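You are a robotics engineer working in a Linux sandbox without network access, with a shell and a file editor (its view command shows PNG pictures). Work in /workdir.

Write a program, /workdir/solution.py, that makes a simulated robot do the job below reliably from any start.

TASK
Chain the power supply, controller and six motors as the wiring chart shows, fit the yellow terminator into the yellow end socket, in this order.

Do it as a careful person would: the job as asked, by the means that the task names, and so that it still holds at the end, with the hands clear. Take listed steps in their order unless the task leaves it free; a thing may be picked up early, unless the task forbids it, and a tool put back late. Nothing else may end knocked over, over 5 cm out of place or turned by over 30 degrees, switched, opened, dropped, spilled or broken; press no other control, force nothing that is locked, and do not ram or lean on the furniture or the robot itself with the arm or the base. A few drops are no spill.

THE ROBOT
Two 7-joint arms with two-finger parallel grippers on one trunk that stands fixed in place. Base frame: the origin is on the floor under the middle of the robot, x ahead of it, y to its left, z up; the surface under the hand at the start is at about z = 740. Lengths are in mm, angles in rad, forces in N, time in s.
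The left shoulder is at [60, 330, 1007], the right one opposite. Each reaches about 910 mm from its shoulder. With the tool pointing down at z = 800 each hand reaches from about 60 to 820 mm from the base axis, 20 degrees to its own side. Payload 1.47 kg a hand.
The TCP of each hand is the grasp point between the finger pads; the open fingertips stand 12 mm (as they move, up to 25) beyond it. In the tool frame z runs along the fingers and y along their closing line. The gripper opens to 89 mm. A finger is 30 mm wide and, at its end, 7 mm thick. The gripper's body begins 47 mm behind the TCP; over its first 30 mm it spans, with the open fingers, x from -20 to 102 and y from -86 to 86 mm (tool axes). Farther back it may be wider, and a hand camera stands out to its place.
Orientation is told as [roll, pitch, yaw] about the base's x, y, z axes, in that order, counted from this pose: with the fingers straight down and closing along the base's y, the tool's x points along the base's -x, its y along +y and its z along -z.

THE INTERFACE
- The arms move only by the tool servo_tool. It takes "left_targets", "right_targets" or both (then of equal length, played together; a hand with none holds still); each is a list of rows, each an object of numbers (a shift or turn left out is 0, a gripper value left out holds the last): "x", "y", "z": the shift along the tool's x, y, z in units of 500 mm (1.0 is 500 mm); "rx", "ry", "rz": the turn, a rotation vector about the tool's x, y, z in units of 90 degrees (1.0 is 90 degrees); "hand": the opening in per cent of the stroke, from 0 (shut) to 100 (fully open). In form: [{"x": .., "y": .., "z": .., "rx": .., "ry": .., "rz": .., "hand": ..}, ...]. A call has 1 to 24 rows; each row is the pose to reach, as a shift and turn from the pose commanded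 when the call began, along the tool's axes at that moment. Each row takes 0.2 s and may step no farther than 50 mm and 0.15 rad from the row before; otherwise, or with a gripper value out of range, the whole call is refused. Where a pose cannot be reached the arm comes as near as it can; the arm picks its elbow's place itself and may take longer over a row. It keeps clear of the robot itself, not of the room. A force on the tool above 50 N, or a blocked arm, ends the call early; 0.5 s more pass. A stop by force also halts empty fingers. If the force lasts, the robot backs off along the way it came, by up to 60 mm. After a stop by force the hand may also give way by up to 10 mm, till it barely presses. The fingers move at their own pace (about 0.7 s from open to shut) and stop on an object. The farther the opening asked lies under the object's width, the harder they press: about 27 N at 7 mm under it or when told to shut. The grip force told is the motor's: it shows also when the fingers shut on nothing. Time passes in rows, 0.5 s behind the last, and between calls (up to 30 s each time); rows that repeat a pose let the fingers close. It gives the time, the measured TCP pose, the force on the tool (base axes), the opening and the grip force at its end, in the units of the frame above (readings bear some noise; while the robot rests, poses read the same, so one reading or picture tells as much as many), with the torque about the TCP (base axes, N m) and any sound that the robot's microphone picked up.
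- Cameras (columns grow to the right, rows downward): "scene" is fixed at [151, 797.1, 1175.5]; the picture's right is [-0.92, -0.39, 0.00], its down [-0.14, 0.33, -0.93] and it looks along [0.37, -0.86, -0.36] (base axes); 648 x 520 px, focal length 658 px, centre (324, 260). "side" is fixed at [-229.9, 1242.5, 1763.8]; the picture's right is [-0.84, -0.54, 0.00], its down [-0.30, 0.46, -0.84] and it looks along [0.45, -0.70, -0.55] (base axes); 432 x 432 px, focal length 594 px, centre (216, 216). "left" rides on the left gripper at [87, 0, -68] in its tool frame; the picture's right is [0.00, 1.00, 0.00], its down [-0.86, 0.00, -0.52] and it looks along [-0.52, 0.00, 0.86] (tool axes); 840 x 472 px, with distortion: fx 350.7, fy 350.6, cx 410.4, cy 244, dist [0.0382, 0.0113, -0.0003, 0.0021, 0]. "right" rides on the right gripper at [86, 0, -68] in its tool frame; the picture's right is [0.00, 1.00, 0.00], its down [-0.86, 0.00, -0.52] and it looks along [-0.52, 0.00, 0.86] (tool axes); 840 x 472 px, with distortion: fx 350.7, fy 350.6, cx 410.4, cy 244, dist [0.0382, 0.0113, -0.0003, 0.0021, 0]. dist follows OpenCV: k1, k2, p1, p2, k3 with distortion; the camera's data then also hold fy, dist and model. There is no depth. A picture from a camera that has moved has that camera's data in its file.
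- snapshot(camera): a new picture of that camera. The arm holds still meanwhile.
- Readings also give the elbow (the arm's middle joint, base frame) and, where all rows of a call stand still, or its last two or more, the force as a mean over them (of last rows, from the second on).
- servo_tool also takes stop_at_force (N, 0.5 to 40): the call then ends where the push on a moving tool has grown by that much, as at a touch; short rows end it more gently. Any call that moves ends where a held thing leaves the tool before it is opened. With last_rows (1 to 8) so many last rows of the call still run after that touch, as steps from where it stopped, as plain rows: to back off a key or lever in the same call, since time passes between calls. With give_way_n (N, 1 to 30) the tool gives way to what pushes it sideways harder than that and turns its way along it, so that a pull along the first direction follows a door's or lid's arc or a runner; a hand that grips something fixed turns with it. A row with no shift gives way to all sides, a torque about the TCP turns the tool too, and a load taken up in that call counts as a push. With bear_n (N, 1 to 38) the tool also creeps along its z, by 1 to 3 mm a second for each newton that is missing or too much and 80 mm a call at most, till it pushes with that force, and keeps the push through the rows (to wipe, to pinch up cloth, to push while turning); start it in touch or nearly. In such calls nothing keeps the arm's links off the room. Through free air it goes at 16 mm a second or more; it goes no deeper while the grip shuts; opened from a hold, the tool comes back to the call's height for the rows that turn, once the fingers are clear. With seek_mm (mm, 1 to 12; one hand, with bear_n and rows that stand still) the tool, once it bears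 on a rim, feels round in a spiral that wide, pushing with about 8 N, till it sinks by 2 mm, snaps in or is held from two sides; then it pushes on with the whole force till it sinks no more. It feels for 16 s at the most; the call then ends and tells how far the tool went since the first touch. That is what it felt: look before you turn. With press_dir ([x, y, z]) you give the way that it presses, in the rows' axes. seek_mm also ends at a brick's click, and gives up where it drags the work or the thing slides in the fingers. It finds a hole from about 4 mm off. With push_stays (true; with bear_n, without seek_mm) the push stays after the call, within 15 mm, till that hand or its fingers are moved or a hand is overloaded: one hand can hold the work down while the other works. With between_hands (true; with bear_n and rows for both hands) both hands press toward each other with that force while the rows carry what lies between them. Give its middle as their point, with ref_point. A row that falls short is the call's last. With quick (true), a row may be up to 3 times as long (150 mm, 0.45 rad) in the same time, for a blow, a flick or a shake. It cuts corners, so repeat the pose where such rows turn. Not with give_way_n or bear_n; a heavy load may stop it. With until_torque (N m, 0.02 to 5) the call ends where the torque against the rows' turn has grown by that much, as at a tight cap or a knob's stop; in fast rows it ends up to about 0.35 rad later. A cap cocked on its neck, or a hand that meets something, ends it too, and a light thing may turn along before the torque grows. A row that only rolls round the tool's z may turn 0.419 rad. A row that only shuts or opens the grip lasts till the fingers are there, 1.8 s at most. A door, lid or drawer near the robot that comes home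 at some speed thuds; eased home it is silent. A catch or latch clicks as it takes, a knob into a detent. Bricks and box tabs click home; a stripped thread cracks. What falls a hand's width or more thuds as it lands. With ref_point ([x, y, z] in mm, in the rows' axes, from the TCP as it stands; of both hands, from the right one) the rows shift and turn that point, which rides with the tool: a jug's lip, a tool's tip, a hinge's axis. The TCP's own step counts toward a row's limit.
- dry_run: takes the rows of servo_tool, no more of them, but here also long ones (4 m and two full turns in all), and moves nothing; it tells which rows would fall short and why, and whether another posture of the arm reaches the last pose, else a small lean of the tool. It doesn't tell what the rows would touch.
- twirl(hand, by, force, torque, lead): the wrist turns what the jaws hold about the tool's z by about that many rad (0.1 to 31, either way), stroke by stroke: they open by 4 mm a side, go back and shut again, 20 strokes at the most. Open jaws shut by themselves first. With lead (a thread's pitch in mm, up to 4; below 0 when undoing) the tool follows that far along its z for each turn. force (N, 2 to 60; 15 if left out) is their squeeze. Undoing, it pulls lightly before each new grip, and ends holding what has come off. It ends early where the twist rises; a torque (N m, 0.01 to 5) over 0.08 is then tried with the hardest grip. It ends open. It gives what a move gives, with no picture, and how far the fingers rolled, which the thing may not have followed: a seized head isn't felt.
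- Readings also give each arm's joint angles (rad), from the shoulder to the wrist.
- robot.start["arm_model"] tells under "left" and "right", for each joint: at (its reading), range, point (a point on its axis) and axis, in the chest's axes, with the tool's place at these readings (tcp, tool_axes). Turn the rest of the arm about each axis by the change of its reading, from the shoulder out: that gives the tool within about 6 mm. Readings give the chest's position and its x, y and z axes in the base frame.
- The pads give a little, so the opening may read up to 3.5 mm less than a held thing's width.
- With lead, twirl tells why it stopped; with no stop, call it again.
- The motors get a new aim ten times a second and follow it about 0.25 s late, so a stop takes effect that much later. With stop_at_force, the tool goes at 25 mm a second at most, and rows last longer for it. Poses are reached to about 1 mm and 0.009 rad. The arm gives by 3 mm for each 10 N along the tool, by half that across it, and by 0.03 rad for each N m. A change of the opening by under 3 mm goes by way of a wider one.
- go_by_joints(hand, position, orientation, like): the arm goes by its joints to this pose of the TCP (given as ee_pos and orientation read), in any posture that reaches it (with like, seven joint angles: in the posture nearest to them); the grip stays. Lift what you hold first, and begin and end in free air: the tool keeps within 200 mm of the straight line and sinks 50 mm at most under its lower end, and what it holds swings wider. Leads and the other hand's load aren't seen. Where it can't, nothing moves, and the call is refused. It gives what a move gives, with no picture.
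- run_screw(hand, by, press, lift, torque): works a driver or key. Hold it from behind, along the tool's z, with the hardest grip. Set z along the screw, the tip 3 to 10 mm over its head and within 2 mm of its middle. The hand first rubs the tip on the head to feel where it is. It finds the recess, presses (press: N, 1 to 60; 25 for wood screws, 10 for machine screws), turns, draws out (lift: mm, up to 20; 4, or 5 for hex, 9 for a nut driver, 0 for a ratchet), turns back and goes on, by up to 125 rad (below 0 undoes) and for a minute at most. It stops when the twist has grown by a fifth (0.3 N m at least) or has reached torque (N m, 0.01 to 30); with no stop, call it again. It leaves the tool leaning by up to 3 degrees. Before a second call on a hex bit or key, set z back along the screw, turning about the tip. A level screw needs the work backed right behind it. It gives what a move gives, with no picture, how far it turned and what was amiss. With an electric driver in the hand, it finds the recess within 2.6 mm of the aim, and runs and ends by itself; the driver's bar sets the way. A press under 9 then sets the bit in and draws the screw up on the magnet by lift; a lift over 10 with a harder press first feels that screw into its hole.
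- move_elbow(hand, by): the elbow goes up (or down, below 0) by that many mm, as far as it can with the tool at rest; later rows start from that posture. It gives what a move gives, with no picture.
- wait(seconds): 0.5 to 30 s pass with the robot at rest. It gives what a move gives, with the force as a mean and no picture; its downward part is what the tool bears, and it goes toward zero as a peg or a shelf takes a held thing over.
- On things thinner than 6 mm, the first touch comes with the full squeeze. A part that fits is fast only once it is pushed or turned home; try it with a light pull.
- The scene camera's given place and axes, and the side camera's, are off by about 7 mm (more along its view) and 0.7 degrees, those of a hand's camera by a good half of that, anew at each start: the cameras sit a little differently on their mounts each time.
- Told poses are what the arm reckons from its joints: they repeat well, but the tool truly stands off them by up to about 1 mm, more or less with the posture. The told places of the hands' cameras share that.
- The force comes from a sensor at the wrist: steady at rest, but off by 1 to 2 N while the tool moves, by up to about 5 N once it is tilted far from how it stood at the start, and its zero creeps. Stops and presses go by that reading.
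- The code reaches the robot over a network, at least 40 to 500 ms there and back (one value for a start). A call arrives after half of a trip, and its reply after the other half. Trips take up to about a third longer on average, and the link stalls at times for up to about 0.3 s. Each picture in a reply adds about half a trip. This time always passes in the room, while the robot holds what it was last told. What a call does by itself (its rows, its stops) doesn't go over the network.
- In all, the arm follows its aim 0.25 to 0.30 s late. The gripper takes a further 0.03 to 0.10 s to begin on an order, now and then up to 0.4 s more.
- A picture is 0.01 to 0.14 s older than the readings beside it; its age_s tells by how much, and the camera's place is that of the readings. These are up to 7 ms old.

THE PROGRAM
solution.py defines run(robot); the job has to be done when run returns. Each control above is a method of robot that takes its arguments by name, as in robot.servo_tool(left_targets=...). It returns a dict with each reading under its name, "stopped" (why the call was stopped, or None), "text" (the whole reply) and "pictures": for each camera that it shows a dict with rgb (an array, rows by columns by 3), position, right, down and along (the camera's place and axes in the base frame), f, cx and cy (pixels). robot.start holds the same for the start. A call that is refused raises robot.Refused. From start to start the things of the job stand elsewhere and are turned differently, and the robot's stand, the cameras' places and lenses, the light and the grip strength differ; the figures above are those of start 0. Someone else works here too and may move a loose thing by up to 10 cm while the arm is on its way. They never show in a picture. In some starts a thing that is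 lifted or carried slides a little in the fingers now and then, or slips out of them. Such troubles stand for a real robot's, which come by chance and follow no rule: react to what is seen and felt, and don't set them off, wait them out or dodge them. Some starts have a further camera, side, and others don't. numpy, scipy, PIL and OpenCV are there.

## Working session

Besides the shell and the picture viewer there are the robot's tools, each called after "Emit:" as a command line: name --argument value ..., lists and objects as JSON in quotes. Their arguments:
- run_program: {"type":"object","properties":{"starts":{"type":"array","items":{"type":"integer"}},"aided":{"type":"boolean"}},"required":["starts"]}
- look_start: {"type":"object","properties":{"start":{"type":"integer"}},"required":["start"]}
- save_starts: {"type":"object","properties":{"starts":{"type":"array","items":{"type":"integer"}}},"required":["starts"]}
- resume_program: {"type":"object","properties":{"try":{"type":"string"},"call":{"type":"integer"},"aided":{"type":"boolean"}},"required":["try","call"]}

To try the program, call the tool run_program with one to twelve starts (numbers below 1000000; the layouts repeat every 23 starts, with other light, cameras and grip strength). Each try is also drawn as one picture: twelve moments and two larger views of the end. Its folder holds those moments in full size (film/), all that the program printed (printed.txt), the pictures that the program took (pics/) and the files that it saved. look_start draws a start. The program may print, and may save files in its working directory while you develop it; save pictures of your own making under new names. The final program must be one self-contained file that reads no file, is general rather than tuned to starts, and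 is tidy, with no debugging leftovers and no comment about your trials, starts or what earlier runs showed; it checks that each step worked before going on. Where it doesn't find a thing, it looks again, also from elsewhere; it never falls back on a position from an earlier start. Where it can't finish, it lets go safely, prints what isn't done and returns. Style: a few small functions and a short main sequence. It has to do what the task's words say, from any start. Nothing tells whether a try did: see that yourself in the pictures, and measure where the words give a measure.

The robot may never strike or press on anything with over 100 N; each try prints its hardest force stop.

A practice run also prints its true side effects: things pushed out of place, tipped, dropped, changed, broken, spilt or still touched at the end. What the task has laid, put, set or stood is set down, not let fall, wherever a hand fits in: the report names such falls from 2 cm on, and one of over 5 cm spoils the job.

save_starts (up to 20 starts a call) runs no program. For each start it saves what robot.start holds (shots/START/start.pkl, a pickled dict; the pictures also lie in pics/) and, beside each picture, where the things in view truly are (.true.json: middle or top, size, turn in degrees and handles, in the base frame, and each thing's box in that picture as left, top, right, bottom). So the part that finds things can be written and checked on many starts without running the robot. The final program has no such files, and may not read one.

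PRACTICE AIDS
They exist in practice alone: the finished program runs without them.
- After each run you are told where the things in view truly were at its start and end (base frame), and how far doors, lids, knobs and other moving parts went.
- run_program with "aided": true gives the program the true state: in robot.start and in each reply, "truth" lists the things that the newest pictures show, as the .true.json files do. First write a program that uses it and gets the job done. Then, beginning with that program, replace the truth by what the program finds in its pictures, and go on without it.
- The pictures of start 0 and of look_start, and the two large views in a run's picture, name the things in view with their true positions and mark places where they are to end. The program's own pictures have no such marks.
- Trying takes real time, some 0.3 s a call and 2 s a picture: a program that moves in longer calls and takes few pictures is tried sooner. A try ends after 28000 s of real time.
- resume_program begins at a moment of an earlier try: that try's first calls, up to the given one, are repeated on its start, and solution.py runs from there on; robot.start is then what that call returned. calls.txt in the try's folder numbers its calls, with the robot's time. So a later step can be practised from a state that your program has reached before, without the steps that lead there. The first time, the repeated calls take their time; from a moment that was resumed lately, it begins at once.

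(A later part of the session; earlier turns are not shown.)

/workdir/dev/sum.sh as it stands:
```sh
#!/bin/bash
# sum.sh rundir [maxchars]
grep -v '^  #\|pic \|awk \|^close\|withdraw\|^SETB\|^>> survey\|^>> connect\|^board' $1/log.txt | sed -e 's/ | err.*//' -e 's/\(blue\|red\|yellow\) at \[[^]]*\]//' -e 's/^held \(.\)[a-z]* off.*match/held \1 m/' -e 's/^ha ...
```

Emit:
run_program --starts '[23,27,28,35,38,40,42,48]'

```text
start 23: the program ran to its end; ended at 1284 s after 557 calls; force stops 0; side effects: none; picture: runs/026_start23/film.png
truly, at the start (base frame, mm): red lead middle [529.0, 323.0, 743.0]; red plug middle [417.0, 313.0, 746.0], turned -85.0 degrees; red plug middle [641.0, 333.0, 746.0], turned -85.0 degrees; blue lead middle [383.0, 193.0, 743.0]; blue plug middle [286.0, 248.0, 746.0], turned -120.0 degrees; blue plug middle [478.0, 134.0, 746.0], turned -124.0 degrees; blue lead middle [526.0, 259.0, 743.0]; blue plug middle [419.0, 225.0, 746.0], turned -73.0 degrees; blue plug middle [632.0, 291.0, 746.0], turned -73.0 degrees; blue lead middle [477.0, 160.0, 743.0]; blue plug middle [369.0, 179.0, 746.0], turned -110.0 degrees; blue plug middle [588.0, 164.0, 746.0], turned -82.0 degrees; blue lead middle [520.0, -308.0, 743.0]; blue plug middle [411.0, -285.0, 746.0], turned -100.0 degrees; blue plug middle [630.0, -329.0, 746.0], turned -97.0 degrees; blue lead middle [531.0, -311.0, 744.0]
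truly, at the end (base frame, mm): red lead middle [447.0, 101.0, 834.0]; red plug middle [396.0, 82.0, 793.0], turned -179.0 degrees; red plug middle [487.0, 81.0, 793.0], turned -179.0 degrees; blue lead middle [403.0, -158.0, 855.0]; blue plug middle [397.0, -132.0, 794.0], turned -179.0 degrees; blue plug middle [397.0, -188.0, 794.0], turned -179.0 degrees; blue lead middle [450.0, -96.0, 843.0]; blue plug middle [397.0, -98.0, 794.0], turned -179.0 degrees; blue plug middle [487.0, -131.0, 794.0], turned -180.0 degrees; blue lead middle [442.0, -183.0, 829.0]; blue plug middle [397.0, -222.0, 794.0], turned -179.0 degrees; blue plug middle [487.0, -188.0, 794.0], turned -179.0 degrees; blue lead middle [440.0, -40.0, 841.0]; blue plug middle [487.0, -8.0, 794.0], turned 1.0 degrees; blue plug middle [397.0, -42.0, 794.0], turned 0.0 degrees; blue lead middle [499.0, -84.0, 835.0]
Setback in connect: the plug slipped out of the left hand

start 27: the program ran to its end; ended at 1283 s after 559 calls; force stops 0; side effects: none; picture: runs/026_start27/film.png
truly, at the start (base frame, mm): red lead middle [542.0, 313.0, 743.0]; red plug middle [437.0, 355.0, 746.0], turned -112.0 degrees; red plug middle [646.0, 270.0, 746.0], turned -112.0 degrees; blue lead middle [513.0, 203.0, 743.0]; blue plug middle [403.0, 187.0, 746.0], turned -82.0 degrees; blue plug middle [624.0, 218.0, 746.0], turned -82.0 degrees; blue lead middle [394.0, 289.0, 743.0]; blue plug middle [289.0, 328.0, 746.0], turned -110.0 degrees; blue plug middle [498.0, 250.0, 746.0], turned -110.0 degrees; blue lead middle [398.0, 217.0, 743.0]; blue plug middle [287.0, 227.0, 746.0], turned -96.0 degrees; blue plug middle [509.0, 206.0, 749.0], turned -96.0 degrees; blue lead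 middle [522.0, -283.0, 745.0]; blue plug middle [410.0, -280.0, 747.0], turned -89.0 degrees; blue plug middle [633.0, -292.0, 746.0], turned -94.0 degrees; blue lead middle [401.0, -270.0, 743.0]
truly, at the end (base frame, mm): red lead middle [448.0, 151.0, 836.0]; red plug middle [396.0, 132.0, 793.0], turned -178.0 degrees; red plug middle [487.0, 131.0, 793.0], turned -178.0 degrees; blue lead middle [444.0, -136.0, 831.0]; blue plug middle [487.0, -139.0, 794.0], turned 1.0 degrees; blue plug middle [397.0, -172.0, 794.0], turned 2.0 degrees; blue lead middle [451.0, -52.0, 844.0]; blue plug middle [487.0, -82.0, 794.0], turned 0.0 degrees; blue plug middle [397.0, -48.0, 794.0], turned 2.0 degrees; blue lead middle [402.0, -108.0, 855.0]; blue plug middle [397.0, -82.0, 794.0], turned -178.0 degrees; blue plug middle [397.0, -138.0, 794.0], turned -180.0 degrees; blue lead middle [441.0, 11.0, 841.0]; blue plug middle [487.0, 42.0, 794.0], turned 2.0 degrees; blue plug middle [397.0, 8.0, 794.0], turned 1.0 degrees; blue lead middle [393.0, 74.0, 855.0]
Setback in connect: the blue plug is no longer where it lay

start 28: the program ran to its end; ended at 1215 s after 558 calls; force stops 0; side effects: none; picture: runs/026_start28/film.png
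truly, at the start (base frame, mm): red lead middle [610.0, 415.0, 743.0]; red plug middle [498.0, 403.0, 746.0], turned -84.0 degrees; red plug middle [722.0, 425.0, 746.0], turned -84.0 degrees; blue lead middle [682.0, 347.0, 743.0]; blue plug middle [571.0, 339.0, 746.0], turned -86.0 degrees; blue plug middle [793.0, 355.0, 746.0], turned -86.0 degrees; blue lead middle [579.0, 264.0, 743.0]; blue plug middle [468.0, 278.0, 746.0], turned -97.0 degrees; blue plug middle [690.0, 249.0, 746.0], turned -97.0 degrees; blue lead middle [581.0, 186.0, 743.0]; blue plug middle [470.0, 171.0, 746.0], turned -82.0 degrees; blue plug middle [691.0, 201.0, 746.0], turned -82.0 degrees; blue lead middle [685.0, -294.0, 743.0]; blue plug middle [581.0, -256.0, 746.0], turned -110.0 degrees; blue plug middle [790.0, -332.0, 746.0], turned -110.0 degrees; blue lead middle [550.0, -312.0, 743.0]
truly, at the end (base frame, mm): red lead middle [597.0, 151.0, 835.0]; red plug middle [546.0, 132.0, 793.0], turned 180.0 degrees; red plug middle [637.0, 131.0, 793.0], turned -179.0 degrees; blue lead middle [550.0, -109.0, 855.0]; blue plug middle [547.0, -82.0, 794.0], turned 180.0 degrees; blue plug middle [547.0, -138.0, 794.0], turned -178.0 degrees; blue lead middle [601.0, -47.0, 842.0]; blue plug middle [547.0, -48.0, 794.0], turned 180.0 degrees; blue plug middle [637.0, -81.0, 794.0], turned -180.0 degrees; blue lead middle [593.0, -135.0, 825.0]; blue plug middle [637.0, -138.0, 794.0], turned 1.0 degrees; blue plug middle [547.0, -172.0, 794.0], turned -1.0 degrees; blue lead middle [650.0, -35.0, 835.0]; blue plug middle [637.0, 9.0, 794.0], turned 0.0 degrees; blue plug middle [637.0, -48.0, 794.0], turned -1.0 degrees; blue lead middle [541.0, 72.0, 855.0]
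Setback in connect: the plug slipped out of the left hand

start 35: the program ran to its end; ended at 1243 s after 568 calls; force stops 0; side effects: none; picture: runs/026_start35/film.png
truly, at the start (base frame, mm): red lead middle [495.0, 408.0, 743.0]; red plug middle [383.0, 420.0, 746.0], turned -96.0 degrees; red plug middle [607.0, 395.0, 746.0], turned -96.0 degrees; blue lead middle [465.0, 355.0, 743.0]; blue plug middle [354.0, 370.0, 746.0], turned -98.0 degrees; blue plug middle [575.0, 339.0, 746.0], turned -98.0 degrees; blue lead middle [457.0, 305.0, 743.0]; blue plug middle [349.0, 329.0, 746.0], turned -102.0 degrees; blue plug middle [566.0, 281.0, 746.0], turned -102.0 degrees; blue lead middle [374.0, 300.0, 743.0]; blue plug middle [274.0, 349.0, 746.0], turned -116.0 degrees; blue plug middle [474.0, 251.0, 746.0], turned -116.0 degrees; blue lead middle [384.0, -189.0, 743.0]; blue plug middle [272.0, -188.0, 746.0], turned -91.0 degrees; blue plug middle [495.0, -192.0, 746.0], turned -91.0 degrees; blue lead middle [352.0, -281.0, 743.0]
truly, at the end (base frame, mm): red lead middle [397.0, 201.0, 835.0]; red plug middle [346.0, 182.0, 793.0], turned -179.0 degrees; red plug middle [437.0, 181.0, 793.0], turned -180.0 degrees; blue lead middle [401.0, 2.0, 843.0]; blue plug middle [347.0, 2.0, 794.0], turned -179.0 degrees; blue plug middle [437.0, -31.0, 794.0], turned 180.0 degrees; blue lead middle [391.0, -84.0, 830.0]; blue plug middle [347.0, -122.0, 794.0], turned -179.0 degrees; blue plug middle [437.0, -88.0, 794.0], turned 180.0 degrees; blue lead middle [351.0, -60.0, 855.0]; blue plug middle [347.0, -32.0, 794.0], turned -179.0 degrees; blue plug middle [347.0, -88.0, 794.0], turned -179.0 degrees; blue lead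 middle [343.0, 121.0, 855.0]; blue plug middle [347.0, 92.0, 794.0], turned 0.0 degrees; blue plug middle [347.0, 148.0, 794.0], turned 1.0 degrees; blue lead middle [450.0, 13.0, 835.0]

start 38: the program ran to its end; ended at 1406 s after 581 calls; force stops 0; side effects: none; picture: runs/026_start38/film.png
truly, at the start (base frame, mm): red lead middle [477.0, 302.0, 743.0]; red plug middle [371.0, 266.0, 746.0], turned -72.0 degrees; red plug middle [584.0, 336.0, 746.0], turned -72.0 degrees; blue lead middle [337.0, 227.0, 743.0]; blue plug middle [226.0, 216.0, 746.0], turned -84.0 degrees; blue plug middle [448.0, 237.0, 746.0], turned -84.0 degrees; blue lead middle [431.0, 180.0, 743.0]; blue plug middle [321.0, 160.0, 746.0], turned -80.0 degrees; blue plug middle [541.0, 199.0, 746.0], turned -80.0 degrees; blue lead middle [511.0, 143.0, 743.0]; blue plug middle [404.0, 113.0, 746.0], turned -74.0 degrees; blue plug middle [618.0, 173.0, 746.0], turned -74.0 degrees; blue lead middle [506.0, -373.0, 743.0]; blue plug middle [401.0, -337.0, 746.0], turned -109.0 degrees; blue plug middle [612.0, -409.0, 746.0], turned -109.0 degrees; blue lead middle [451.0, -436.0, 743.0]
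truly, at the end (base frame, mm): red lead middle [398.0, 51.0, 834.0]; red plug middle [346.0, 32.0, 793.0], turned 180.0 degrees; red plug middle [437.0, 31.0, 793.0], turned -179.0 degrees; blue lead middle [350.0, -207.0, 855.0]; blue plug middle [347.0, -238.0, 794.0], turned 0.0 degrees; blue plug middle [347.0, -182.0, 794.0], turned 1.0 degrees; blue lead middle [399.0, -147.0, 843.0]; blue plug middle [347.0, -148.0, 794.0], turned 180.0 degrees; blue plug middle [437.0, -181.0, 794.0], turned -179.0 degrees; blue lead middle [393.0, -234.0, 830.0]; blue plug middle [437.0, -238.0, 794.0], turned 1.0 degrees; blue plug middle [347.0, -272.0, 794.0], turned 1.0 degrees; blue lead middle [448.0, -138.0, 835.0]; blue plug middle [437.0, -92.0, 794.0], turned -1.0 degrees; blue plug middle [437.0, -148.0, 794.0], turned 0.0 degrees; blue lead middle [390.0, -91.0, 841.0]

start 40: the program ran to its end; ended at 1674 s after 709 calls; force stops 0; side effects: none; picture: runs/026_start40/film.png
truly, at the start (base frame, mm): red lead middle [685.0, 307.0, 743.0]; red plug middle [584.0, 358.0, 746.0], turned -117.0 degrees; red plug middle [785.0, 256.0, 746.0], turned -117.0 degrees; blue lead middle [606.0, 258.0, 743.0]; blue plug middle [495.0, 253.0, 746.0], turned -87.0 degrees; blue plug middle [717.0, 264.0, 746.0], turned -87.0 degrees; blue lead middle [605.0, 223.0, 743.0]; blue plug middle [494.0, 217.0, 746.0], turned -87.0 degrees; blue plug middle [717.0, 228.0, 746.0], turned -87.0 degrees; blue lead middle [656.0, 167.0, 743.0]; blue plug middle [546.0, 149.0, 746.0], turned -81.0 degrees; blue plug middle [766.0, 185.0, 746.0], turned -81.0 degrees; blue lead middle [720.0, -300.0, 743.0]; blue plug middle [610.0, -319.0, 746.0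], turned -79.0 degrees; blue plug middle [831.0, -284.0, 746.0], turned -81.0 degrees; blue lead middle [595.0, -296.0, 747.0]
truly, at the end (base frame, mm): red lead middle [647.0, 101.0, 835.0]; red plug middle [596.0, 82.0, 793.0], turned -179.0 degrees; red plug middle [687.0, 81.0, 793.0], turned -179.0 degrees; blue lead middle [602.0, -157.0, 855.0]; blue plug middle [597.0, -132.0, 794.0], turned 180.0 degrees; blue plug middle [597.0, -188.0, 794.0], turned 179.0 degrees; blue lead middle [680.0, -57.0, 841.0]; blue plug middle [687.0, -42.0, 794.0], turned 0.0 degrees; blue plug middle [688.0, -98.0, 794.0], turned 0.0 degrees; blue lead middle [640.0, -182.0, 830.0]; blue plug middle [596.0, -222.0, 794.0], turned -180.0 degrees; blue plug middle [687.0, -187.0, 794.0], turned -180.0 degrees; blue lead middle [639.0, -40.0, 838.0]; blue plug middle [687.0, -8.0, 794.0], turned 0.0 degrees; blue plug middle [596.0, -42.0, 794.0], turned 0.0 degrees; blue lead middle [649.0, -93.0, 837.0]
Setback in connect: the right fingers shut to 0.0 mm, which is not a plug
Setback in connect: the right fingers shut to 0.0 mm, which is not a plug
Setback in connect: the plug slipped out of the left hand
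Setback in connect: a move fell short

start 42: the program ran to its end; ended at 1371 s after 659 calls; force stops 0; side effects: none; picture: runs/026_start42/film.png
truly, at the start (base frame, mm): red lead middle [403.0, 491.0, 743.0]; red plug middle [298.0, 450.0, 746.0], turned -69.0 degrees; red plug middle [508.0, 532.0, 746.0], turned -69.0 degrees; blue lead middle [535.0, 435.0, 743.0]; blue plug middle [428.0, 407.0, 746.0], turned -75.0 degrees; blue plug middle [643.0, 463.0, 746.0], turned -75.0 degrees; blue lead middle [477.0, 391.0, 743.0]; blue plug middle [367.0, 369.0, 746.0], turned -79.0 degrees; blue plug middle [586.0, 411.0, 746.0], turned -79.0 degrees; blue lead middle [400.0, 340.0, 743.0]; blue plug middle [291.0, 364.0, 746.0], turned -102.0 degrees; blue plug middle [508.0, 316.0, 746.0], turned -102.0 degrees; blue lead middle [396.0, -155.0, 745.0]; blue plug middle [284.0, -150.0, 746.0], turned -94.0 degrees; blue plug middle [507.0, -153.0, 747.0], turned -85.0 degrees; blue lead middle [502.0, -174.0, 743.0]
truly, at the end (base frame, mm): red lead middle [448.0, 250.0, 834.0]; red plug middle [396.0, 232.0, 793.0], turned -179.0 degrees; red plug middle [487.0, 231.0, 793.0], turned -179.0 degrees; blue lead middle [451.0, 51.0, 842.0]; blue plug middle [397.0, 52.0, 794.0], turned -179.0 degrees; blue plug middle [487.0, 18.0, 794.0], turned 179.0 degrees; blue lead middle [402.0, -7.0, 855.0]; blue plug middle [397.0, 18.0, 794.0], turned -179.0 degrees; blue plug middle [397.0, -38.0, 794.0], turned -179.0 degrees; blue lead middle [442.0, -36.0, 830.0]; blue plug middle [397.0, -72.0, 794.0], turned -179.0 degrees; blue plug middle [487.0, -38.0, 794.0], turned -179.0 degrees; blue lead middle [391.0, 170.0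, 855.0]; blue plug middle [397.0, 142.0, 794.0], turned 0.0 degrees; blue plug middle [397.0, 198.0, 794.0], turned 1.0 degrees; blue lead middle [500.0, 63.0, 834.0]
Setback in terminate: the plug slipped out of the right hand
Setback in terminate: no yellow plug was found
Setback in terminate: no yellow plug was found
Setback in terminate: no yellow plug was found
Setback in terminate: no yellow plug was found
Setback in terminate: no yellow plug was found
Setback in terminate: no yellow plug was found
Setback in terminate: no yellow plug was found
Setback in terminate: no yellow plug was found
Setback in terminate: no yellow plug was found
Not done; still empty: 6 OUT

start 48: the program ran to its end; ended at 2030 s after 906 calls; force stops 0; side effects: none; picture: runs/026_start48/film.png
truly, at the start (base frame, mm): red lead middle [571.0, 428.0, 743.0]; red plug middle [458.0, 429.0, 746.0], turned -91.0 degrees; red plug middle [683.0, 427.0, 746.0], turned -91.0 degrees; blue lead middle [495.0, 383.0, 743.0]; blue plug middle [384.0, 386.0, 746.0], turned -92.0 degrees; blue plug middle [607.0, 379.0, 746.0], turned -92.0 degrees; blue lead middle [393.0, 340.0, 743.0]; blue plug middle [281.0, 349.0, 746.0], turned -95.0 degrees; blue plug middle [504.0, 330.0, 746.0], turned -95.0 degrees; blue lead middle [395.0, 252.0, 743.0]; blue plug middle [284.0, 246.0, 746.0], turned -87.0 degrees; blue plug middle [506.0, 257.0, 746.0], turned -87.0 degrees; blue lead middle [400.0, -212.0, 743.0]; blue plug middle [288.0, -221.0, 746.0], turned -85.0 degrees; blue plug middle [511.0, -203.0, 746.0], turned -85.0 degrees; blue lead middle [473.0, -299.0, 743.0]
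truly, at the end (base frame, mm): red lead middle [449.0, 202.0, 831.0]; red plug middle [397.0, 182.0, 793.0], turned -179.0 degrees; red plug middle [487.0, 181.0, 793.0], turned -179.0 degrees; blue lead middle [438.0, -115.0, 839.0]; blue plug middle [397.0, -122.0, 794.0], turned -180.0 degrees; blue plug middle [487.0, -88.0, 794.0], turned -179.0 degrees; blue lead middle [450.0, -2.0, 845.0]; blue plug middle [487.0, -32.0, 794.0], turned 2.0 degrees; blue plug middle [397.0, 2.0, 794.0], turned 1.0 degrees; blue lead middle [414.0, -77.0, 841.0]; blue plug middle [420.0, -65.0, 784.0], turned 3.0 degrees; blue plug middle [397.0, -33.0, 794.0], turned 1.0 degrees; blue lead middle [441.0, 63.0, 842.0]; blue plug middle [487.0, 92.0, 794.0], turned 1.0 degrees; blue plug middle [397.0, 58.0, 794.0], turned 0.0 degrees; blue lead middle [390.0, 122.0, 855.0]
Setback in connect: the plug slipped out of the left hand
Setback in connect: no way was seen to take the hanging plug
Setback in connect: no way was seen to take the hanging plug
Setback in connect: no way was seen to take the hanging plug
Setback in connect: no way was seen to take the hanging plug
Setback in connect: no way was seen to take the hanging plug
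Setback in connect: no way was seen to take the hanging plug
Setback in connect: a move was cut short: stopped in row 3 (right hand): the force on the tool changed by as much as was asked; the commanded pose now lies on the row's line, as far along as the tool got
Setback in connect: the plug slipped out of the left hand
Setback in terminate: the right fingers shut to 0.0 mm, which is not a plug
```

```bash
cd /workdir; ls runs | tail -20; wc src/*.py; dev/sum.sh runs/026_start48 12000
```

```text
024_start15
024_start3
024_start5
024_start6
025_start24
025_start25
025_start26
025_start29
025_start30
025_start31
025_start33
025_start34
026_start23
026_start27
026_start28
026_start35
026_start38
026_start40
026_start42
026_start48
   111    575   3837 src/a_geom.py
   250   1592  12757 src/b_see.py
   223   1372  11209 src/b_see_v4.py
   238   1518  12178 src/b_see_v5.py
   101    583   5242 src/c_rig.py
   485   2924  22815 src/d_job.py
   322   1924  14975 src/d_job_v1.py
   377   2179  17018 src/d_job_v2.py
   460   2626  20770 src/d_job_v3.py
   435   2533  19915 src/d_job_v4.py
   477   2871  22350 src/d_job_v5.py
    90    710   5679 src/dbg.py
    12     52    705 src/e10.py
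    32    208   1972 src/e7.py
     7     22    274 src/e8.py
    19     75    822 src/e9.py
    33    200   1658 src/x_drop.py
    20    118    945 src/x_fault.py
    19    138    885 src/x_test.py
  3711  22220 176006 total
>> pick_up #22; hang_lead left #30; take right #34;hang [ 0 -5 -1] m 83;SKEW [-3 1 3] h-90;PLAN e0 m57;held r m 97; put_down left #45; hang_lead right #51; take left #53;hang [-2 -5 1 ] m 95;SKEW [-1 8 -1] h-90;PLAN e0 m23;held l m 97; bring 24V OUT #65; plug_in right red 24V OUT #69;held r m 97;SEEK right [ 1 -1 -2] snap; plug_in left red CTRL IN #78;held l m 92;SEEK left [ 2 -0 0] snap; pick_up #90; hang_lead right #98; take left #101;hang [-0 5 2] m 94;SKEW [-4 1 -1] h90;PLAN e0 m48;held l m 96; put_down right #114; hang_lead left #120; take right #122;hang [ 1 2 -1] m 95;SKEW [1 1 7] h-180;PLAN e0 m40;held r m 97; bring 1 IN #134; plug_in right blue 1 IN #138;held r m 97;SEEK right [ 0 -0 -0] snap; plug_in left blue CTRL OUT #150;held l m 93;SEEK left [-0 -1 -0] snap; pick_up #162; hang_lead right #170; take left #173;hang [-0 7 7] m 94;SKEW [-5 1 -1] h90;PLAN e0 m49;held l m 96; put_down right #186; hang_lead left #192; take right #194;hang [ 4 2 -5] m 94;SKEW [ 5 2 12] h-180;PLAN e0 m40;held r m 97; bring 2 IN #206; plug_in right blue 2 IN #210;held r m 97;SEEK right [-0 -1 -1] snap; plug_in left blue 1 OUT #219;held l m 97;SEEK left [-1 -1 -1] snap; pick_up #229; hang_lead right #237; take left #240;hang [0 4 3 ] m 89;SKEW [-5 1 0] h90;PLAN e0 m50;held l m 95; put_down right #253; hang_lead left #259; take right #261;hang [ 3 2 -3] m 94;SKEW [7 2 9] h-180;PLAN e0 m37;held r m 96; bring 2 OUT #274; plug_in right blue 2 OUT #278;held r m 92;SEEK right [ 0 -1 -0] snap; plug_in left blue 3 IN #287;held l m 93;SEEK left [-1 -1 -0] snap; pick_up #299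; hang_lead left #309; take right #314;hang [ -0 6 -29] m 93;SKEW [8 0 3] h-90;hang [-0 1 -0] m 94;SKEW [-5 0 4] h-100;PLAN e0 m57;held r m 97; put_down left #335;!! slip left hand; hang_lead right #343; take left #345;hang [-1 -3 2] m 86;SKEW [ -2 -11 -2] h-90;!! no way was seen to take the hanging plug; hang_lead right #359; take left #361;hang [-1 -3 2] m 86;SKEW [ -2 -11 -1] h-90;!! no way was seen to take the hanging plug; let_go #374; hang_lead right #376; pick_up #384; hang_lead left #397; take right #401;hang [-0 -2 0] m 93;SKEW [2 1 0] h91;PLAN e0 m60;held r m 97; put_down left #412; hang_lead right #418; take left #420;hang [-2 -5 1] m 87;SKEW [-3 8 -1] h-90;PLAN e0 m24;held l m 94; bring 3 OUT #435; plug_in right blue 3 OUT #439;held r m 90;SEEK right [-0 -1 -1] snap; plug_in left blue 4 IN #448;held l m 90;SEEK left [-1 -0 -1] snap; pick_up #458; hang_lead right #467; take left #470;hang [ -2 -24 45] m 92;SKEW [ -2 -12 0] h-90;!! no way was seen to take the hanging plug; hang_lead right #485; take left #487;hang [ -2 -23 45 ] m 92;SKEW [ -3 -12 0] h-90;!! no way was seen to take the hanging plug; let_go #500; hang_lead right #502; pick_up #510; hang_lead left #538; take right #542;hang [-1 -4 0] m 91;SKEW [ 1 1 -1] h90;PLAN e0 m61;held r m 97; put_down left #553; hang_lead right #559; take left #561;hang [-2 -5 3] m 83;SKEW [ 1 9 -2] h-90;PLAN e0 m22;held l m 87; bring 5 IN #576; plug_in right blue 5 IN #580;held r m 93;SEEK right [-0 -5 0] snap; plug_in left blue 4 OUT #589;held l m 89;SEEK left [-2 -1 -0] snap; pick_up #598; hang_lead right #607; take left #611;hang [ -2 41 -29] m 68;SKEW [26 23 51] h-90;hang [28 50 11] m 54;SKEW [-70 -71 9] h-120;!! no way was seen to take the hanging plug; hang_lead right #637; take left #639;hang [ 0 41 -30] m 68;SKEW [-12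 -22 55] h-90;hang [-5 12 -1] m 49;SKEW [-13 -22 65] h-50;!! no way was seen to take the hanging plug; let_go #664; hang_lead right #666; pick_up #674;!! a move was cut short: stopped in row 3 (right hand): the force on the tool changed by as much as was asked; the commanded pose ; pick_up #707; hang_lead right #734; take left #737;hang [-39 -17 28] m 86;SKEW [ -8 -20 -2] h90;hang [ 1 4 -1] m 78;SKEW [ 3 -23 -1] h100;PLAN e1 m41;held l m 86; put_down right #763; hang_lead left #769; take right #771;hang [6 3 4] m 91;SKEW [60 2 19] h-180;hang [ 1 5 -16] m 93;SKEW [60 3 20] h-200;PLAN e3 m32;held r m 96; bring 6 IN #793;!! slip left hand; hang_lead right #802; take left #805;hang [-21 -34 -0] m 87;SKEW [75 21 14] h-90;hang [-0 -0 0 ] m 86;SKEW [48 21 11] h-120;PLAN e2 m40;held l m 96; bring 6 IN #831; plug_in right blue 6 IN #835;held r m 85;SEEK right [-2 -1 -0] snap; plug_in left blue 5 OUT #844;held l m 94;SEEK left [-1 -0 -1] snap; terminate 6 OUT #853; take_terminator #853; pick_up yellow #853;!! the right fingers shut to 0 mm, which is not a plug; terminate 6 OUT #868; take_terminator #868; pick_up yellow #868; plug_in right yellow 6 OUT #894;held r m 90;SEEK right [-1 -0 -2] snap; let_go #903;
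```

```bash
cd /workdir; cat src/d_job.py
```

```text
# ---------------------------------------------------------------- places and grips

def aside(hand):
    return pose((400, 400 * SIDE[hand], 1080), facing(0))


def site(rig):
    """The board point over the free table in front of the board where plugs change hands."""
    return np.array([-180, carry(np.linalg.inv(rig.board), (rig.board[0, 3] - 180, 25, 0))[1], 85])


def good_hold(hand):
    """A plug's pose in the tool: the right hand takes it across its width, the left across its thickness."""
    tilt = turn(Y, LEAN)
    return pose((PAD_HALF, 0, PAD_END) + tilt @ (-10, 0, 3.5), tilt @ turn(Z, 90 if hand == LEFT else 0))


def holds_well(rig, hand):
    if hand not in rig.holds:
        return False
    off = np.linalg.inv(good_hold(hand)) @ rig.holds[hand]
    return 7 < np.degrees(np.arctan2(*rig.holds[hand][::2, 2])) < 45 and angle_of(off) < 29 and -3.5 < off[2, 3] < 7


def upright(rig, hand, x, y, z):
    """A plug pointing down at that board point, turned as the sockets are and as that hand holds it."""
    return rig.on_board(x, y, z, HEADING[hand], LEAN) @ pose((0, 0, 0), good_hold(hand)[:3, :3])


def bringing(rig, hand, x, y, z):
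    """The tool's pose that has the held plug upright at that board point."""
    return upright(rig, hand, x, y, z) @ np.linalg.inv(rig.holds[hand])


def top_grasp(rig, hand, plug, colour):
    """The tool round a lying plug, with its fingertips clear of cables; near the shoulder it leans outward."""
    middle, heading = middle_of(plug, colour), wrapped(heading_of(plug), heading_of(rig.at(hand)), 180)
    lean = np.clip((290 - np.linalg.norm(middle[:2] - SHOULDER[hand])) / 4, 0, 25)
    sense = 1 if abs(wrapped(heading - outward(hand, middle))) < 90 else -1
    return pose(middle, facing(heading, sense * lean)) @ pose((0, 0, 0.5 - PAD_END - lean / 8))


def from_modules(rig, point):
    x, y, _ = carry(np.linalg.inv(rig.board), point)
    return np.hypot(max(abs(x + 31) - 83, 0), max(abs(y + 152) - 169, 0))


def awkwardness(rig, hand, view, plug, colour):
    """How much is in the way of the fingers and the hand at a lying plug; one that shows over the modules is plugged in."""
    middle = middle_of(plug, colour)
    x, y, _ = carry(np.linalg.inv(rig.board), middle)
    to_modules = from_modules(rig, middle)
    if x > 190 or x > 90 and abs(y + 152) < 215 or not to_modules * from_modules(rig, view.on_level(view.pixels(middle), MODULE_TOP)):
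        return np.inf
    beside = grid(np.arange(-17.0, 18), np.r_[-23:-11, 12:24])[..., ::-1] - LONG[colour] / 2 * Z
    clutter = sum(view.sample(view.tint(other), carry(plug, beside)).mean() for other in LONG)
    to_loops = min((np.hypot(max(abs(x + 45 - sx) - 90, 0), y - sy) for sx, sy in map(SOCKETS.get, rig.plugged)), default=200)
    to_shoulder = np.linalg.norm(middle[:2] - SHOULDER[hand])
    failures = sum(np.linalg.norm(middle - spot) < 25 for spot in rig.picks)
    return (10 * clutter + max(35 - to_modules, 0) / 5 + max(110 - to_loops, 0) / 20 + max(x + 60, 0) / 150
            + max(250 - to_shoulder, to_shoulder - 680, 0) / 40 + 2 * failures)


def holds_crosswise(rig, hand):
    return rig.holds[hand][2, 2] < 0.55


def trailing(rig, hand, out, z, lean=0.0):
    """The tool's pose, that far out from the site, at which the held plug's lead leaves toward the other hand."""
    sense = np.sign(rig.holds[hand][0, 2])
    return rig.on_board(*(site(rig) + (0, out * SIDE[hand], z)), 90 * SIDE[hand] * sense, lean * sense)


def hanging_pose(rig, hand):
    """The tool's pose at which the other plug of the held lead should hang at the site."""
    if holds_crosswise(rig, hand):
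        return trailing(rig, hand, 60, 221)
    return bringing(rig, LEFT, *(site(rig) + (0, 45, 125))) if hand == LEFT else trailing(rig, RIGHT, 50, 180)


def around(hand, colour, middle, axes):
    """The tool with those axes round a plug's middle."""
    return pose(middle, axes) @ pose(-middle_of(good_hold(hand), colour))


def way_in(hand, colour, place):
    """The stops by which a hand comes to watch a plug that hangs at that place."""
    heading = HEADING[hand] + 35 * (hand == RIGHT)
    watch = around(hand, colour, place + turn(Z, heading) @ (68, 0, 55), facing(heading, LEAN))
    return pose(place + (0, 250 * SIDE[hand], 135), facing(HEADING[hand])), watch @ pose(55 * Y), watch


def rolled(tool, middle, by, place):
    """A hand's upright pose once the plug that hangs from it has been turned and brought to that place."""
    return pose(place + turn(Z, by) @ (tool[:3, 3] - middle), facing(heading_of(tool) + by))


def roll_home(rig, holder):
    """By how much a hand has to roll to get back to its hanging pose."""
    return np.diff(wrapped(np.array([heading_of(rig.at(holder)), heading_of(hanging_pose(rig, holder))]), -40 * SIDE[holder]))[0]


def leeway(rig, hand, grasp, holder_poses):
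    """The least margin (mm or degrees) that a grasp in the air leaves to the other hand, things and the arms' limits."""
    balls, radii, wrist = carry(grasp, HAND[:, :3]), HAND[:, 3], carry(grasp, WRIST)
    to_holder = min((np.linalg.norm(balls[:, None] - carry(tool, HAND[:, :3]), axis=-1) - radii - radii[:, None]).min()
                    for tool in holder_poses)
    x, _, z = carry(np.linalg.inv(rig.board), balls).T
    to_things = np.minimum(z + MODULE_TOP - TABLE, np.hypot(np.maximum(-100 - x, 0), np.maximum(z - 95, 0))) - radii
    span = np.linalg.norm(wrist - (*SHOULDER[hand], SHOULDER_HEIGHT))
    holder_span = np.linalg.norm(carry(holder_poses[0], WRIST) - (*SHOULDER[OTHER[hand]], SHOULDER_HEIGHT))
    bend = wrapped(np.degrees(np.arctan2(grasp[1, 2], grasp[0, 2])) - outward(hand, wrist))
    yaw = wrapped(heading_of(grasp) - HEADING[hand])
    return min(to_holder - 15, to_things.min(), span - 255, 700 - max(span, holder_span), wrist[0] - 75,
               2 * (bend - 15), 2 * (yaw + 36), 2 * (85 - yaw), 100 * (-grasp[2, 2] - 0.1))


Plan = namedtuple("Plan", "effort holder_pose place plug grasp")


def plans_to_take(rig, hand, colour, plug, reluctance):
    """The ways to take a hanging plug, as it is or after the other hand has turned and shifted it."""
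    holder, middle, home = OTHER[hand], middle_of(plug, colour), roll_home(rig, OTHER[hand])
    tool, spot = rig.at(holder), carry(rig.board, site(rig) + 10 * Z)
    rolls = np.arange(-160, 161, 10) - wrapped(heading_of(tool) + 40 * SIDE[holder])
    places = [spot + shift for shift in (0, 60 * Z, 70 * SIDE[holder] * Y + 30 * Z, (410 - spot[0]) * X + 50 * Z)]
    changes = [(reluctance + abs(by) / 200 + np.linalg.norm(place - spot) / 120, by, place) for by in rolls for place in places]
    offset = min(np.linalg.norm(middle - place) for place in places)
    for effort, by, place in [(max(offset - 25, 0) / 8, 0, middle)] + changes:
        holder_poses = [rolled(tool, middle, each, place) for each in np.linspace(by, home if abs(home - by) > 60 else by, 7)]
        if place is middle:
            holder_poses[0] = tool
        for flip, pivot in product((0, 180), (0, 11, 22)):
            axes = turn(Z, by) @ plug[:3, :3] @ turn(Z, flip)
            grasp = around(hand, colour, place, axes @ good_hold(hand)[:3, :3].T @ turn(Y, pivot))
            skew = angle_of(facing(HEADING[hand], LEAN).T @ grasp[:3, :3])
            margin = leeway(rig, hand, grasp, holder_poses) if skew < 85 else -1
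            if margin > 0:
                yield Plan(effort + skew / 22 + pivot / 15 + max(15 - margin, 0) / 8,
                           holder_poses[0], place, centred(place, axes, colour), grasp)


# ---------------------------------------------------------------- the steps

def park(rig, hand):
    """Take an empty hand out from between things and off to its side."""
    here = rig.at(hand)
    if np.linalg.norm(here[:3, 3] - aside(hand)[:3, 3]) < 10:
        return
    if here[2, 3] < 950:
        backed = here @ pose(-55 * Z)
        apart = np.linalg.norm(rig.at(OTHER[hand])[:3, 3] - here[:3, 3])
        aslant = shifted(backed, 50 * Z + 60 * SIDE[hand] * Y * (apart < 300))
        risen = pose((backed[0, 3], backed[1, 3] + 130 * SIDE[hand], 1000), facing(heading_of(here)))
        for goal, speed in ((backed, 0.5), (aslant, 1), (risen, 1)):
            with suppress(OutOfReach):
                rig.move({hand: goal}, speed)
    try:
        rig.swing_to(hand, aside(hand))
    except OutOfReach:
        rig.move({hand: aside(hand)})


def survey(rig):
    """Find the board, then learn its exact place and the cameras' mounts from several views."""
    rig.move({hand: shifted(rig.at(hand), (1080 - rig.at(hand)[2, 3]) * Z) for hand in SIDE})
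    rig.move({hand: aside(hand) for hand in SIDE})
    for x, y in ((520, 0), (620, 0), (400, 0), (500, 200), (500, -150)):
        rig.move({LEFT: pose((x, y, 1100), facing(0, -15))})
        rig.board = spot_board(rig.look(LEFT))
        if rig.board is not None:
            break
    else:
        raise Setback("the board was not found")
    views = []
    for hand, stops in ((LEFT, ((-60, -40, 0), (-90, -200, 270), (-90, -150, 200))),
                        (RIGHT, ((-45, -200, 90), (-45, -260, 0), (-45, -110, 270)))):
        for x, y, heading in stops:
            rig.move({hand: rig.on_board(x, y, 125, heading)})
            views.append((hand, rig.look(hand)))
        rig.move({hand: aside(hand)})
    rig.board, rig.mount = calibrate(views, rig.board)


def choose_plug(rig, colour):
    """Look over the table until a handy plug of that colour shows; gives the hand for it and the plug."""
    stops = [(RIGHT, -90, -474), (LEFT, -90, 170), (RIGHT, -170, -152), (RIGHT, 60, -474), (LEFT, 60, 170),
             (RIGHT, -60, -620), (LEFT, -60, 320), (RIGHT, 40, -152)]
    choices = [(np.inf, None, None)]
    for hand, x, y in [(LEFT, *site(rig)[:2])] * bool(rig.picks) + stops[colour == "red":]:
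        if hand == LEFT and colour == "yellow":
            continue
        rig.move({hand: rig.on_board(x, y, 290, 0, -15), OTHER[hand]: aside(OTHER[hand])}, opening=STROKE)
        view = rig.look(hand)
        plugs = lying_plugs(view, colour, carry(rig.board, (x + 20, y, 0)), 170)
        choices += [(awkwardness(rig, hand, view, plug, colour), hand, plug) for plug in plugs]
        if any(choice[0] < 1.5 for choice in choices):
            break
    _, hand, plug = min(choices, key=lambda choice: choice[0])
    if plug is None:
        raise Setback(f"no {colour} plug was found")
    return hand, plug


def look_closely(rig, hand, colour, plug):
    """Measure a lying plug again from just above it."""
    rig.move({hand: top_grasp(rig, hand, plug, colour) @ pose((-20, 0, -65))}, opening=50)
    found = lying_plugs(rig.look(hand), colour, middle_of(plug, colour), 25)
    if not found:
        raise Setback(f"the {colour} plug is no longer where it lay")
    return min(found, key=lambda other: np.linalg.norm(middle_of(other, colour) - middle_of(plug, colour)))


def close_on(rig, hand, plug, least, most):
    """Shut the fingers on a plug and note how it sits between them."""
    hold = np.linalg.inv(rig.at(hand)) @ plug
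    width = rig.grip(hand, 0)
    if not least - 1.8 < width < most + 1.8:
        rig.grip(hand, 30)
        raise Setback(f"the {hand} fingers shut to {width} mm, which is not a plug")
    across = np.abs(hold[1, :2]).argmax()
    squared = Rotation.align_vectors([Y * np.sign(hold[1, across])], [hold[:3, across]])[0].as_matrix()
    rig.holds[hand] = pose(hold[:3, 3] * (1, 0, 1), squared @ hold[:3, :3])


def pick_up(rig, colour):
    """Take the handiest lying plug of that colour from above."""
    hand, plug = choose_plug(rig, colour)
    rig.picks.append(middle_of(plug, colour))
    park(rig, OTHER[hand])
    rig.move({hand: shifted(top_grasp(rig, hand, plug, colour), 200 * Z)})
    plug = look_closely(rig, hand, colour, plug)
    rig.move({hand: shifted(top_grasp(rig, hand, plug, colour), 18 * Z)}, opening=28)
    rig.move({hand: top_grasp(rig, hand, plug, colour)}, stop_at_force=8)
    close_on(rig, hand, plug, THICK, np.hypot(THICK, WIDE))


def hang_lead(rig, hand):
    """Carry a lead by the held plug to where its other plug hangs over the table at the site."""
    goal, here = hanging_pose(rig, hand), rig.at(hand)
    x, y, _ = rig.over_board(hand)
    high = min(goal[2, 3] + 40, TABLE + 305 + 90 * (x > -150 and abs(y + 152) < 180))
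    if np.linalg.norm(here[:2, 3] - goal[:2, 3]) > 120:
        drawn_in = np.clip(goal[0, 3] - here[0, 3], -40, 0) * X
        rig.move({hand: shifted(here, (high - here[2, 3]) * Z + drawn_in)}, speed=0.5)
        rig.move({hand: pose((goal[0, 3], here[1, 3], high), goal[:3, :3])})
    else:
        rig.move({hand: shifted(here, (goal[2, 3] - here[2, 3]) * Z)}, speed=0.5)
    rig.move({hand: goal}, speed=0.7)


def check_hold(rig, hand, colour):
    """See how the plug sits in the fingers now."""
    spread = (0.3, 2, 4, 0.04, 0.01, 0.01) if hand == LEFT else (2, 0.3, 4, 0.01, 0.06, 0.01)
    fit = fit_plug([rig.look(hand)], colour, rig.at(hand) @ rig.holds[hand], spread)
    if fit.match > 0.6:
        rig.holds[hand] = np.linalg.inv(rig.at(hand)) @ fit.plug
    if colour != "yellow" and not holds_well(rig, hand):
        rig.grip(hand, 30)
        raise Setback(f"the plug sat awry in the {hand} hand")


def find_hanging(rig, hand, colour, place):
    """Come near the plug that hangs from the other hand and measure it from three sides."""
    outside, *stops = way_in(hand, colour, place)
    rig.move({hand: outside}, opening=60)
    views = [rig.look(OTHER[hand])]
    for stop in stops:
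        rig.move({hand: stop})
        views.insert(0, rig.look(hand))
    return hanging_plug(views, colour, place)


def present_plug(rig, hand, colour):
    """Turn the lead that hangs from the other hand until its plug is handy for this one; gives the plan to take it."""
    holder, place = OTHER[hand], carry(rig.board, site(rig) + 10 * Z)
    for reluctance in (0.6, 1.2, 2, 4, 50):
        plug, match, _ = find_hanging(rig, hand, colour, place)
        plans = list(plans_to_take(rig, hand, colour, plug, reluctance)) if match > 0.6 else []
        plan = min(plans, key=lambda plan: plan.effort, default=None)
        if plan and np.allclose(plan.holder_pose, rig.at(holder)):
            return plan
        for stop in way_in(hand, colour, place)[1::-1]:
            rig.move({hand: stop})
        if not plan:
            break
        rig.move({holder: plan.holder_pose}, speed=0.7)
        place = plan.place
    if match < 0.2 and holds_crosswise(rig, holder):  # the lead may leave the fingers on their other side
        rig.holds[holder] = reverse(rig.holds[holder], colour)
    raise Setback("no way was seen to take the hanging plug")


def take_hanging(rig, hand, colour):
    """Take the plug that hangs from the other hand so that its tip stands out of the fingers."""
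    holder, plan = OTHER[hand], present_plug(rig, hand, colour)
    back = np.cross(Z, plan.grasp[:3, 1])
    rig.move({hand: shifted(plan.grasp, 34 * back / np.linalg.norm(back))}, opening=38)
    rig.move({hand: plan.grasp}, speed=0.5)
    width = THICK if hand == LEFT else WIDE
    close_on(rig, hand, plan.plug, width, width)
    check_hold(rig, hand, colour)
    if abs(roll_home(rig, holder)) > 60:
        rig.move({holder: rolled(rig.at(holder), plan.place, roll_home(rig, holder), plan.place)}, speed=0.7)


def put_down(rig, hand):
    """Lay this hand's plug on the table while the other hand keeps the lead."""
    (x, y, z), keeper = site(rig), OTHER[hand]
    low = trailing(rig, hand, 108 - 18 * SIDE[hand], TABLE + 37 - MODULE_TOP - z, 22)
    clear, kept = trailing(rig, hand, 170, 180), bringing(rig, keeper, x, y - 18 + 27 * SIDE[keeper], 0)
    rig.move({hand: shifted(low, (130 + z) * Z), keeper: shifted(kept, z * Z)})
    rig.move({hand: shifted(low, 14 * Z), keeper: kept})
    rig.play({hand: [low]}, stop_at_force=5)
    rig.grip(hand, 36)
    rig.move({hand: shifted(low, 40 * Z)})
    rig.move({hand: clear})


def take_both_ends(rig, colour):
    """Pass a lead from hand to hand until each holds one of its plugs ready for a socket."""
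    for _ in range(16):
        if holds_well(rig, LEFT) and holds_well(rig, RIGHT):
            return
        if not rig.holds:
            pick_up(rig, colour)
        elif len(rig.holds) == 2:
            put_down(rig, RIGHT if holds_well(rig, LEFT) else LEFT)
        else:
            holder, = rig.holds
            hang_lead(rig, holder)
            take_hanging(rig, OTHER[holder], colour)
    raise Setback("the plugs could not be got into both hands")


def bring_to_sockets(rig, link):
    """Carry the lead until the right hand's plug is over its socket; the left hand keeps near with the other."""
    (x, y), spot = SOCKETS[link.first], site(rig)
    left, right = rig.over_board(LEFT), rig.over_board(RIGHT)
    stops = [(x, y - 50, 140), (x, y - 15, 35)]
    if abs(left[2] - right[2]) > 60:
        ahead = (75, -35, 15) if left[2] > right[2] else (110, -45, 115)
        rig.move({RIGHT: bringing(rig, RIGHT, *(spot + ahead)), LEFT: bringing(rig, LEFT, *(spot + (0, 10, 15)))})
        stops.insert(0, spot + (100, -30, 105))
    for stop in stops:
        beside = np.array(stop) + (*link.waiting, 20)
        lean = np.interp(np.linalg.norm(carry(rig.board, beside)[:2] - SHOULDER[LEFT]), (680, 760), (5, 28))
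        rig.move({RIGHT: bringing(rig, RIGHT, *stop), LEFT: rig.on_board(*beside, HEADING[LEFT], lean)})


def plug_in(rig, hand, colour, socket):
    """Feel the held plug into a socket until it snaps home, then let go."""
    x, y = SOCKETS[socket]
    back = turn(Z, HEADING[hand])[:2, 0]
    for depth in (0, 4, -4):
        check_hold(rig, hand, colour)
        rig.move({hand: bringing(rig, hand, *((x, y) + depth * back), 13)}, speed=0.5)
        rig.bend_wrist(hand)
        rig.sounds = ""
        rig.play({hand: 4 * [rig.at(hand)]}, bear_n=18, seek_mm=5, press_dir=(-rig.at(hand)[2, :3]).tolist())
        if "snap" in rig.sounds:
            break
        rig.move({hand: shifted(rig.at(hand), 25 * Z)}, speed=0.5)
    else:
        if colour != "yellow":
            rig.grip(hand, 30)
        raise Setback(f"the plug did not snap into {socket}")
    rig.plugged.add(socket)
    rig.grip(hand, rig.opening(hand) + (7 if hand == LEFT else 10))
    park(rig, hand)


def unplug(rig, link):
    """Take a link's first plug out again with the right hand."""
    plug = upright(rig, RIGHT, *SOCKETS[link.first], -1)
    grasp = plug @ np.linalg.inv(good_hold(RIGHT))
    rig.move({RIGHT: grasp @ pose(-170 * Z)}, opening=28)
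    rig.move({RIGHT: grasp @ pose(-40 * Z)})
    rig.move({RIGHT: grasp}, stop_at_force=8)
    close_on(rig, RIGHT, plug, WIDE, WIDE)
    rig.plugged.discard(link.first)
    rig.move({RIGHT: shifted(rig.at(RIGHT), 30 * Z)}, speed=0.2)


def connect(rig, link):
    """Join two sockets by a lead."""
    if link.second in rig.plugged:
        return
    if link.first in rig.plugged and LEFT not in rig.holds:
        unplug(rig, link)
    if link.first not in rig.plugged:
        take_both_ends(rig, link.colour)
        bring_to_sockets(rig, link)
        plug_in(rig, RIGHT, link.colour, link.first)
    x, y = SOCKETS[link.second]
    rig.move({LEFT: bringing(rig, LEFT, x - 20, y, 35)})
    plug_in(rig, LEFT, link.colour, link.second)
    rig.picks.clear()


def take_terminator(rig):
    """Lay the terminator beside the board, then take it from behind with a leaning hand."""
    ready = rig.board @ pose((-50, -400, TABLE - MODULE_TOP + THICK / 2), turn(Z, -90) @ turn(Y, -90))
    if RIGHT not in rig.holds:
        pick_up(rig, "yellow")
    place = ready @ np.linalg.inv(rig.holds[RIGHT])
    rig.move({RIGHT: shifted(rig.at(RIGHT), 40 * Z)}, speed=0.5)
    rig.move({RIGHT: shifted(place, 25 * Z)})
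    rig.move({RIGHT: shifted(place, 0.5 * Z)}, speed=0.5)
    rig.grip(RIGHT, 40)
    rig.move({RIGHT: shifted(rig.at(RIGHT), 60 * Z)})
    plug = look_closely(rig, RIGHT, "yellow", ready)
    if plug[:3, 2] @ ready[:3, 2] < 0.9:
        raise Setback("the terminator lies the wrong way round")
    corner = pose(-np.array((-PAD_HALF, 0, PAD_END)) - turn(Y, 26) @ (4.5, 0, 15.5))
    grasp = pose(plug[:3, 3], facing(heading_of(plug), -64)) @ corner
    rig.move({RIGHT: pose(grasp[:3, 3] + 70 * Z, facing(heading_of(plug)))}, opening=30)
    rig.move({RIGHT: shifted(grasp, 70 * Z)})
    rig.move({RIGHT: shifted(grasp, 25 * Z)}, speed=0.5)
    rig.move({RIGHT: grasp}, stop_at_force=8)
    close_on(rig, RIGHT, plug, WIDE, WIDE)
    rig.move({RIGHT: shifted(rig.at(RIGHT), 40 * Z)}, speed=0.5)


def terminate(rig, socket):
    """Fit the terminator."""
    if socket in rig.plugged:
        return
    if RIGHT not in rig.holds or holds_crosswise(rig, RIGHT):
        take_terminator(rig)
    x, y = SOCKETS[socket]
    rig.move({RIGHT: rig.on_board(x - 50, y - 160, 40, heading_of(rig.at(RIGHT)))})
    rig.move({RIGHT: bringing(rig, RIGHT, x - 20, y - 130, 20)})
    rig.move({RIGHT: bringing(rig, RIGHT, x, y - 15, 25)})
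    plug_in(rig, RIGHT, "yellow", socket)


def withdraw(rig):
    """Take the empty hands out of the way."""
    for hand in sorted(SIDE, key=lambda hand: rig.at(hand)[2, 3]):
        if hand not in rig.holds:
            rig.grip(hand, max(rig.opening(hand), 22))
            park(rig, hand)


def let_go(rig):
    """Lay a lead that is still held on the table before the board, and take the hands away."""
    tethered = len(rig.plugged) % 2
    if len(rig.holds) == 2 or tethered:
        rig.grip(LEFT, 24)
    withdraw(rig)
    for hand in list(rig.holds):
        hang_lead(rig, hand)
        down = shifted(rig.at(hand), (0, 170 * SIDE[hand], TABLE + 25 - rig.at(hand)[2, 3]))
        with suppress(Setback):
            rig.move({hand: down}, stop_at_force=5)
        rig.picks.append(rig.at(hand)[:3, 3] - 20 * Z)
        rig.grip(hand, 26)
        park(rig, hand)


def attempt(rig, step, *arguments):
    """Do a step, going on from wherever a setback leaves things, or afresh if that keeps failing; says whether it was done."""
    failures = 0
    for tried in range(10):
        try:
            if failures == 2:
                failures = 0
                let_go(rig)
            elif tried:
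                withdraw(rig)
            step(rig, *arguments)
            return True
        except Setback as setback:
            print(f"Setback in {step.__name__}: {setback}")
            failures += bool(rig.holds) and not isinstance(setback, Slip)
    return False


def run(robot):
    rig = Rig(robot)
    steps = [(survey,)] + [(connect, link) for link in CHAIN] + [(terminate, "6 OUT")]
    if not all(attempt(rig, *step) for step in steps):
        print("Not done; still empty:", ", ".join(name for name in SOCKETS if name not in rig.plugged))
    attempt(rig, let_go)
```

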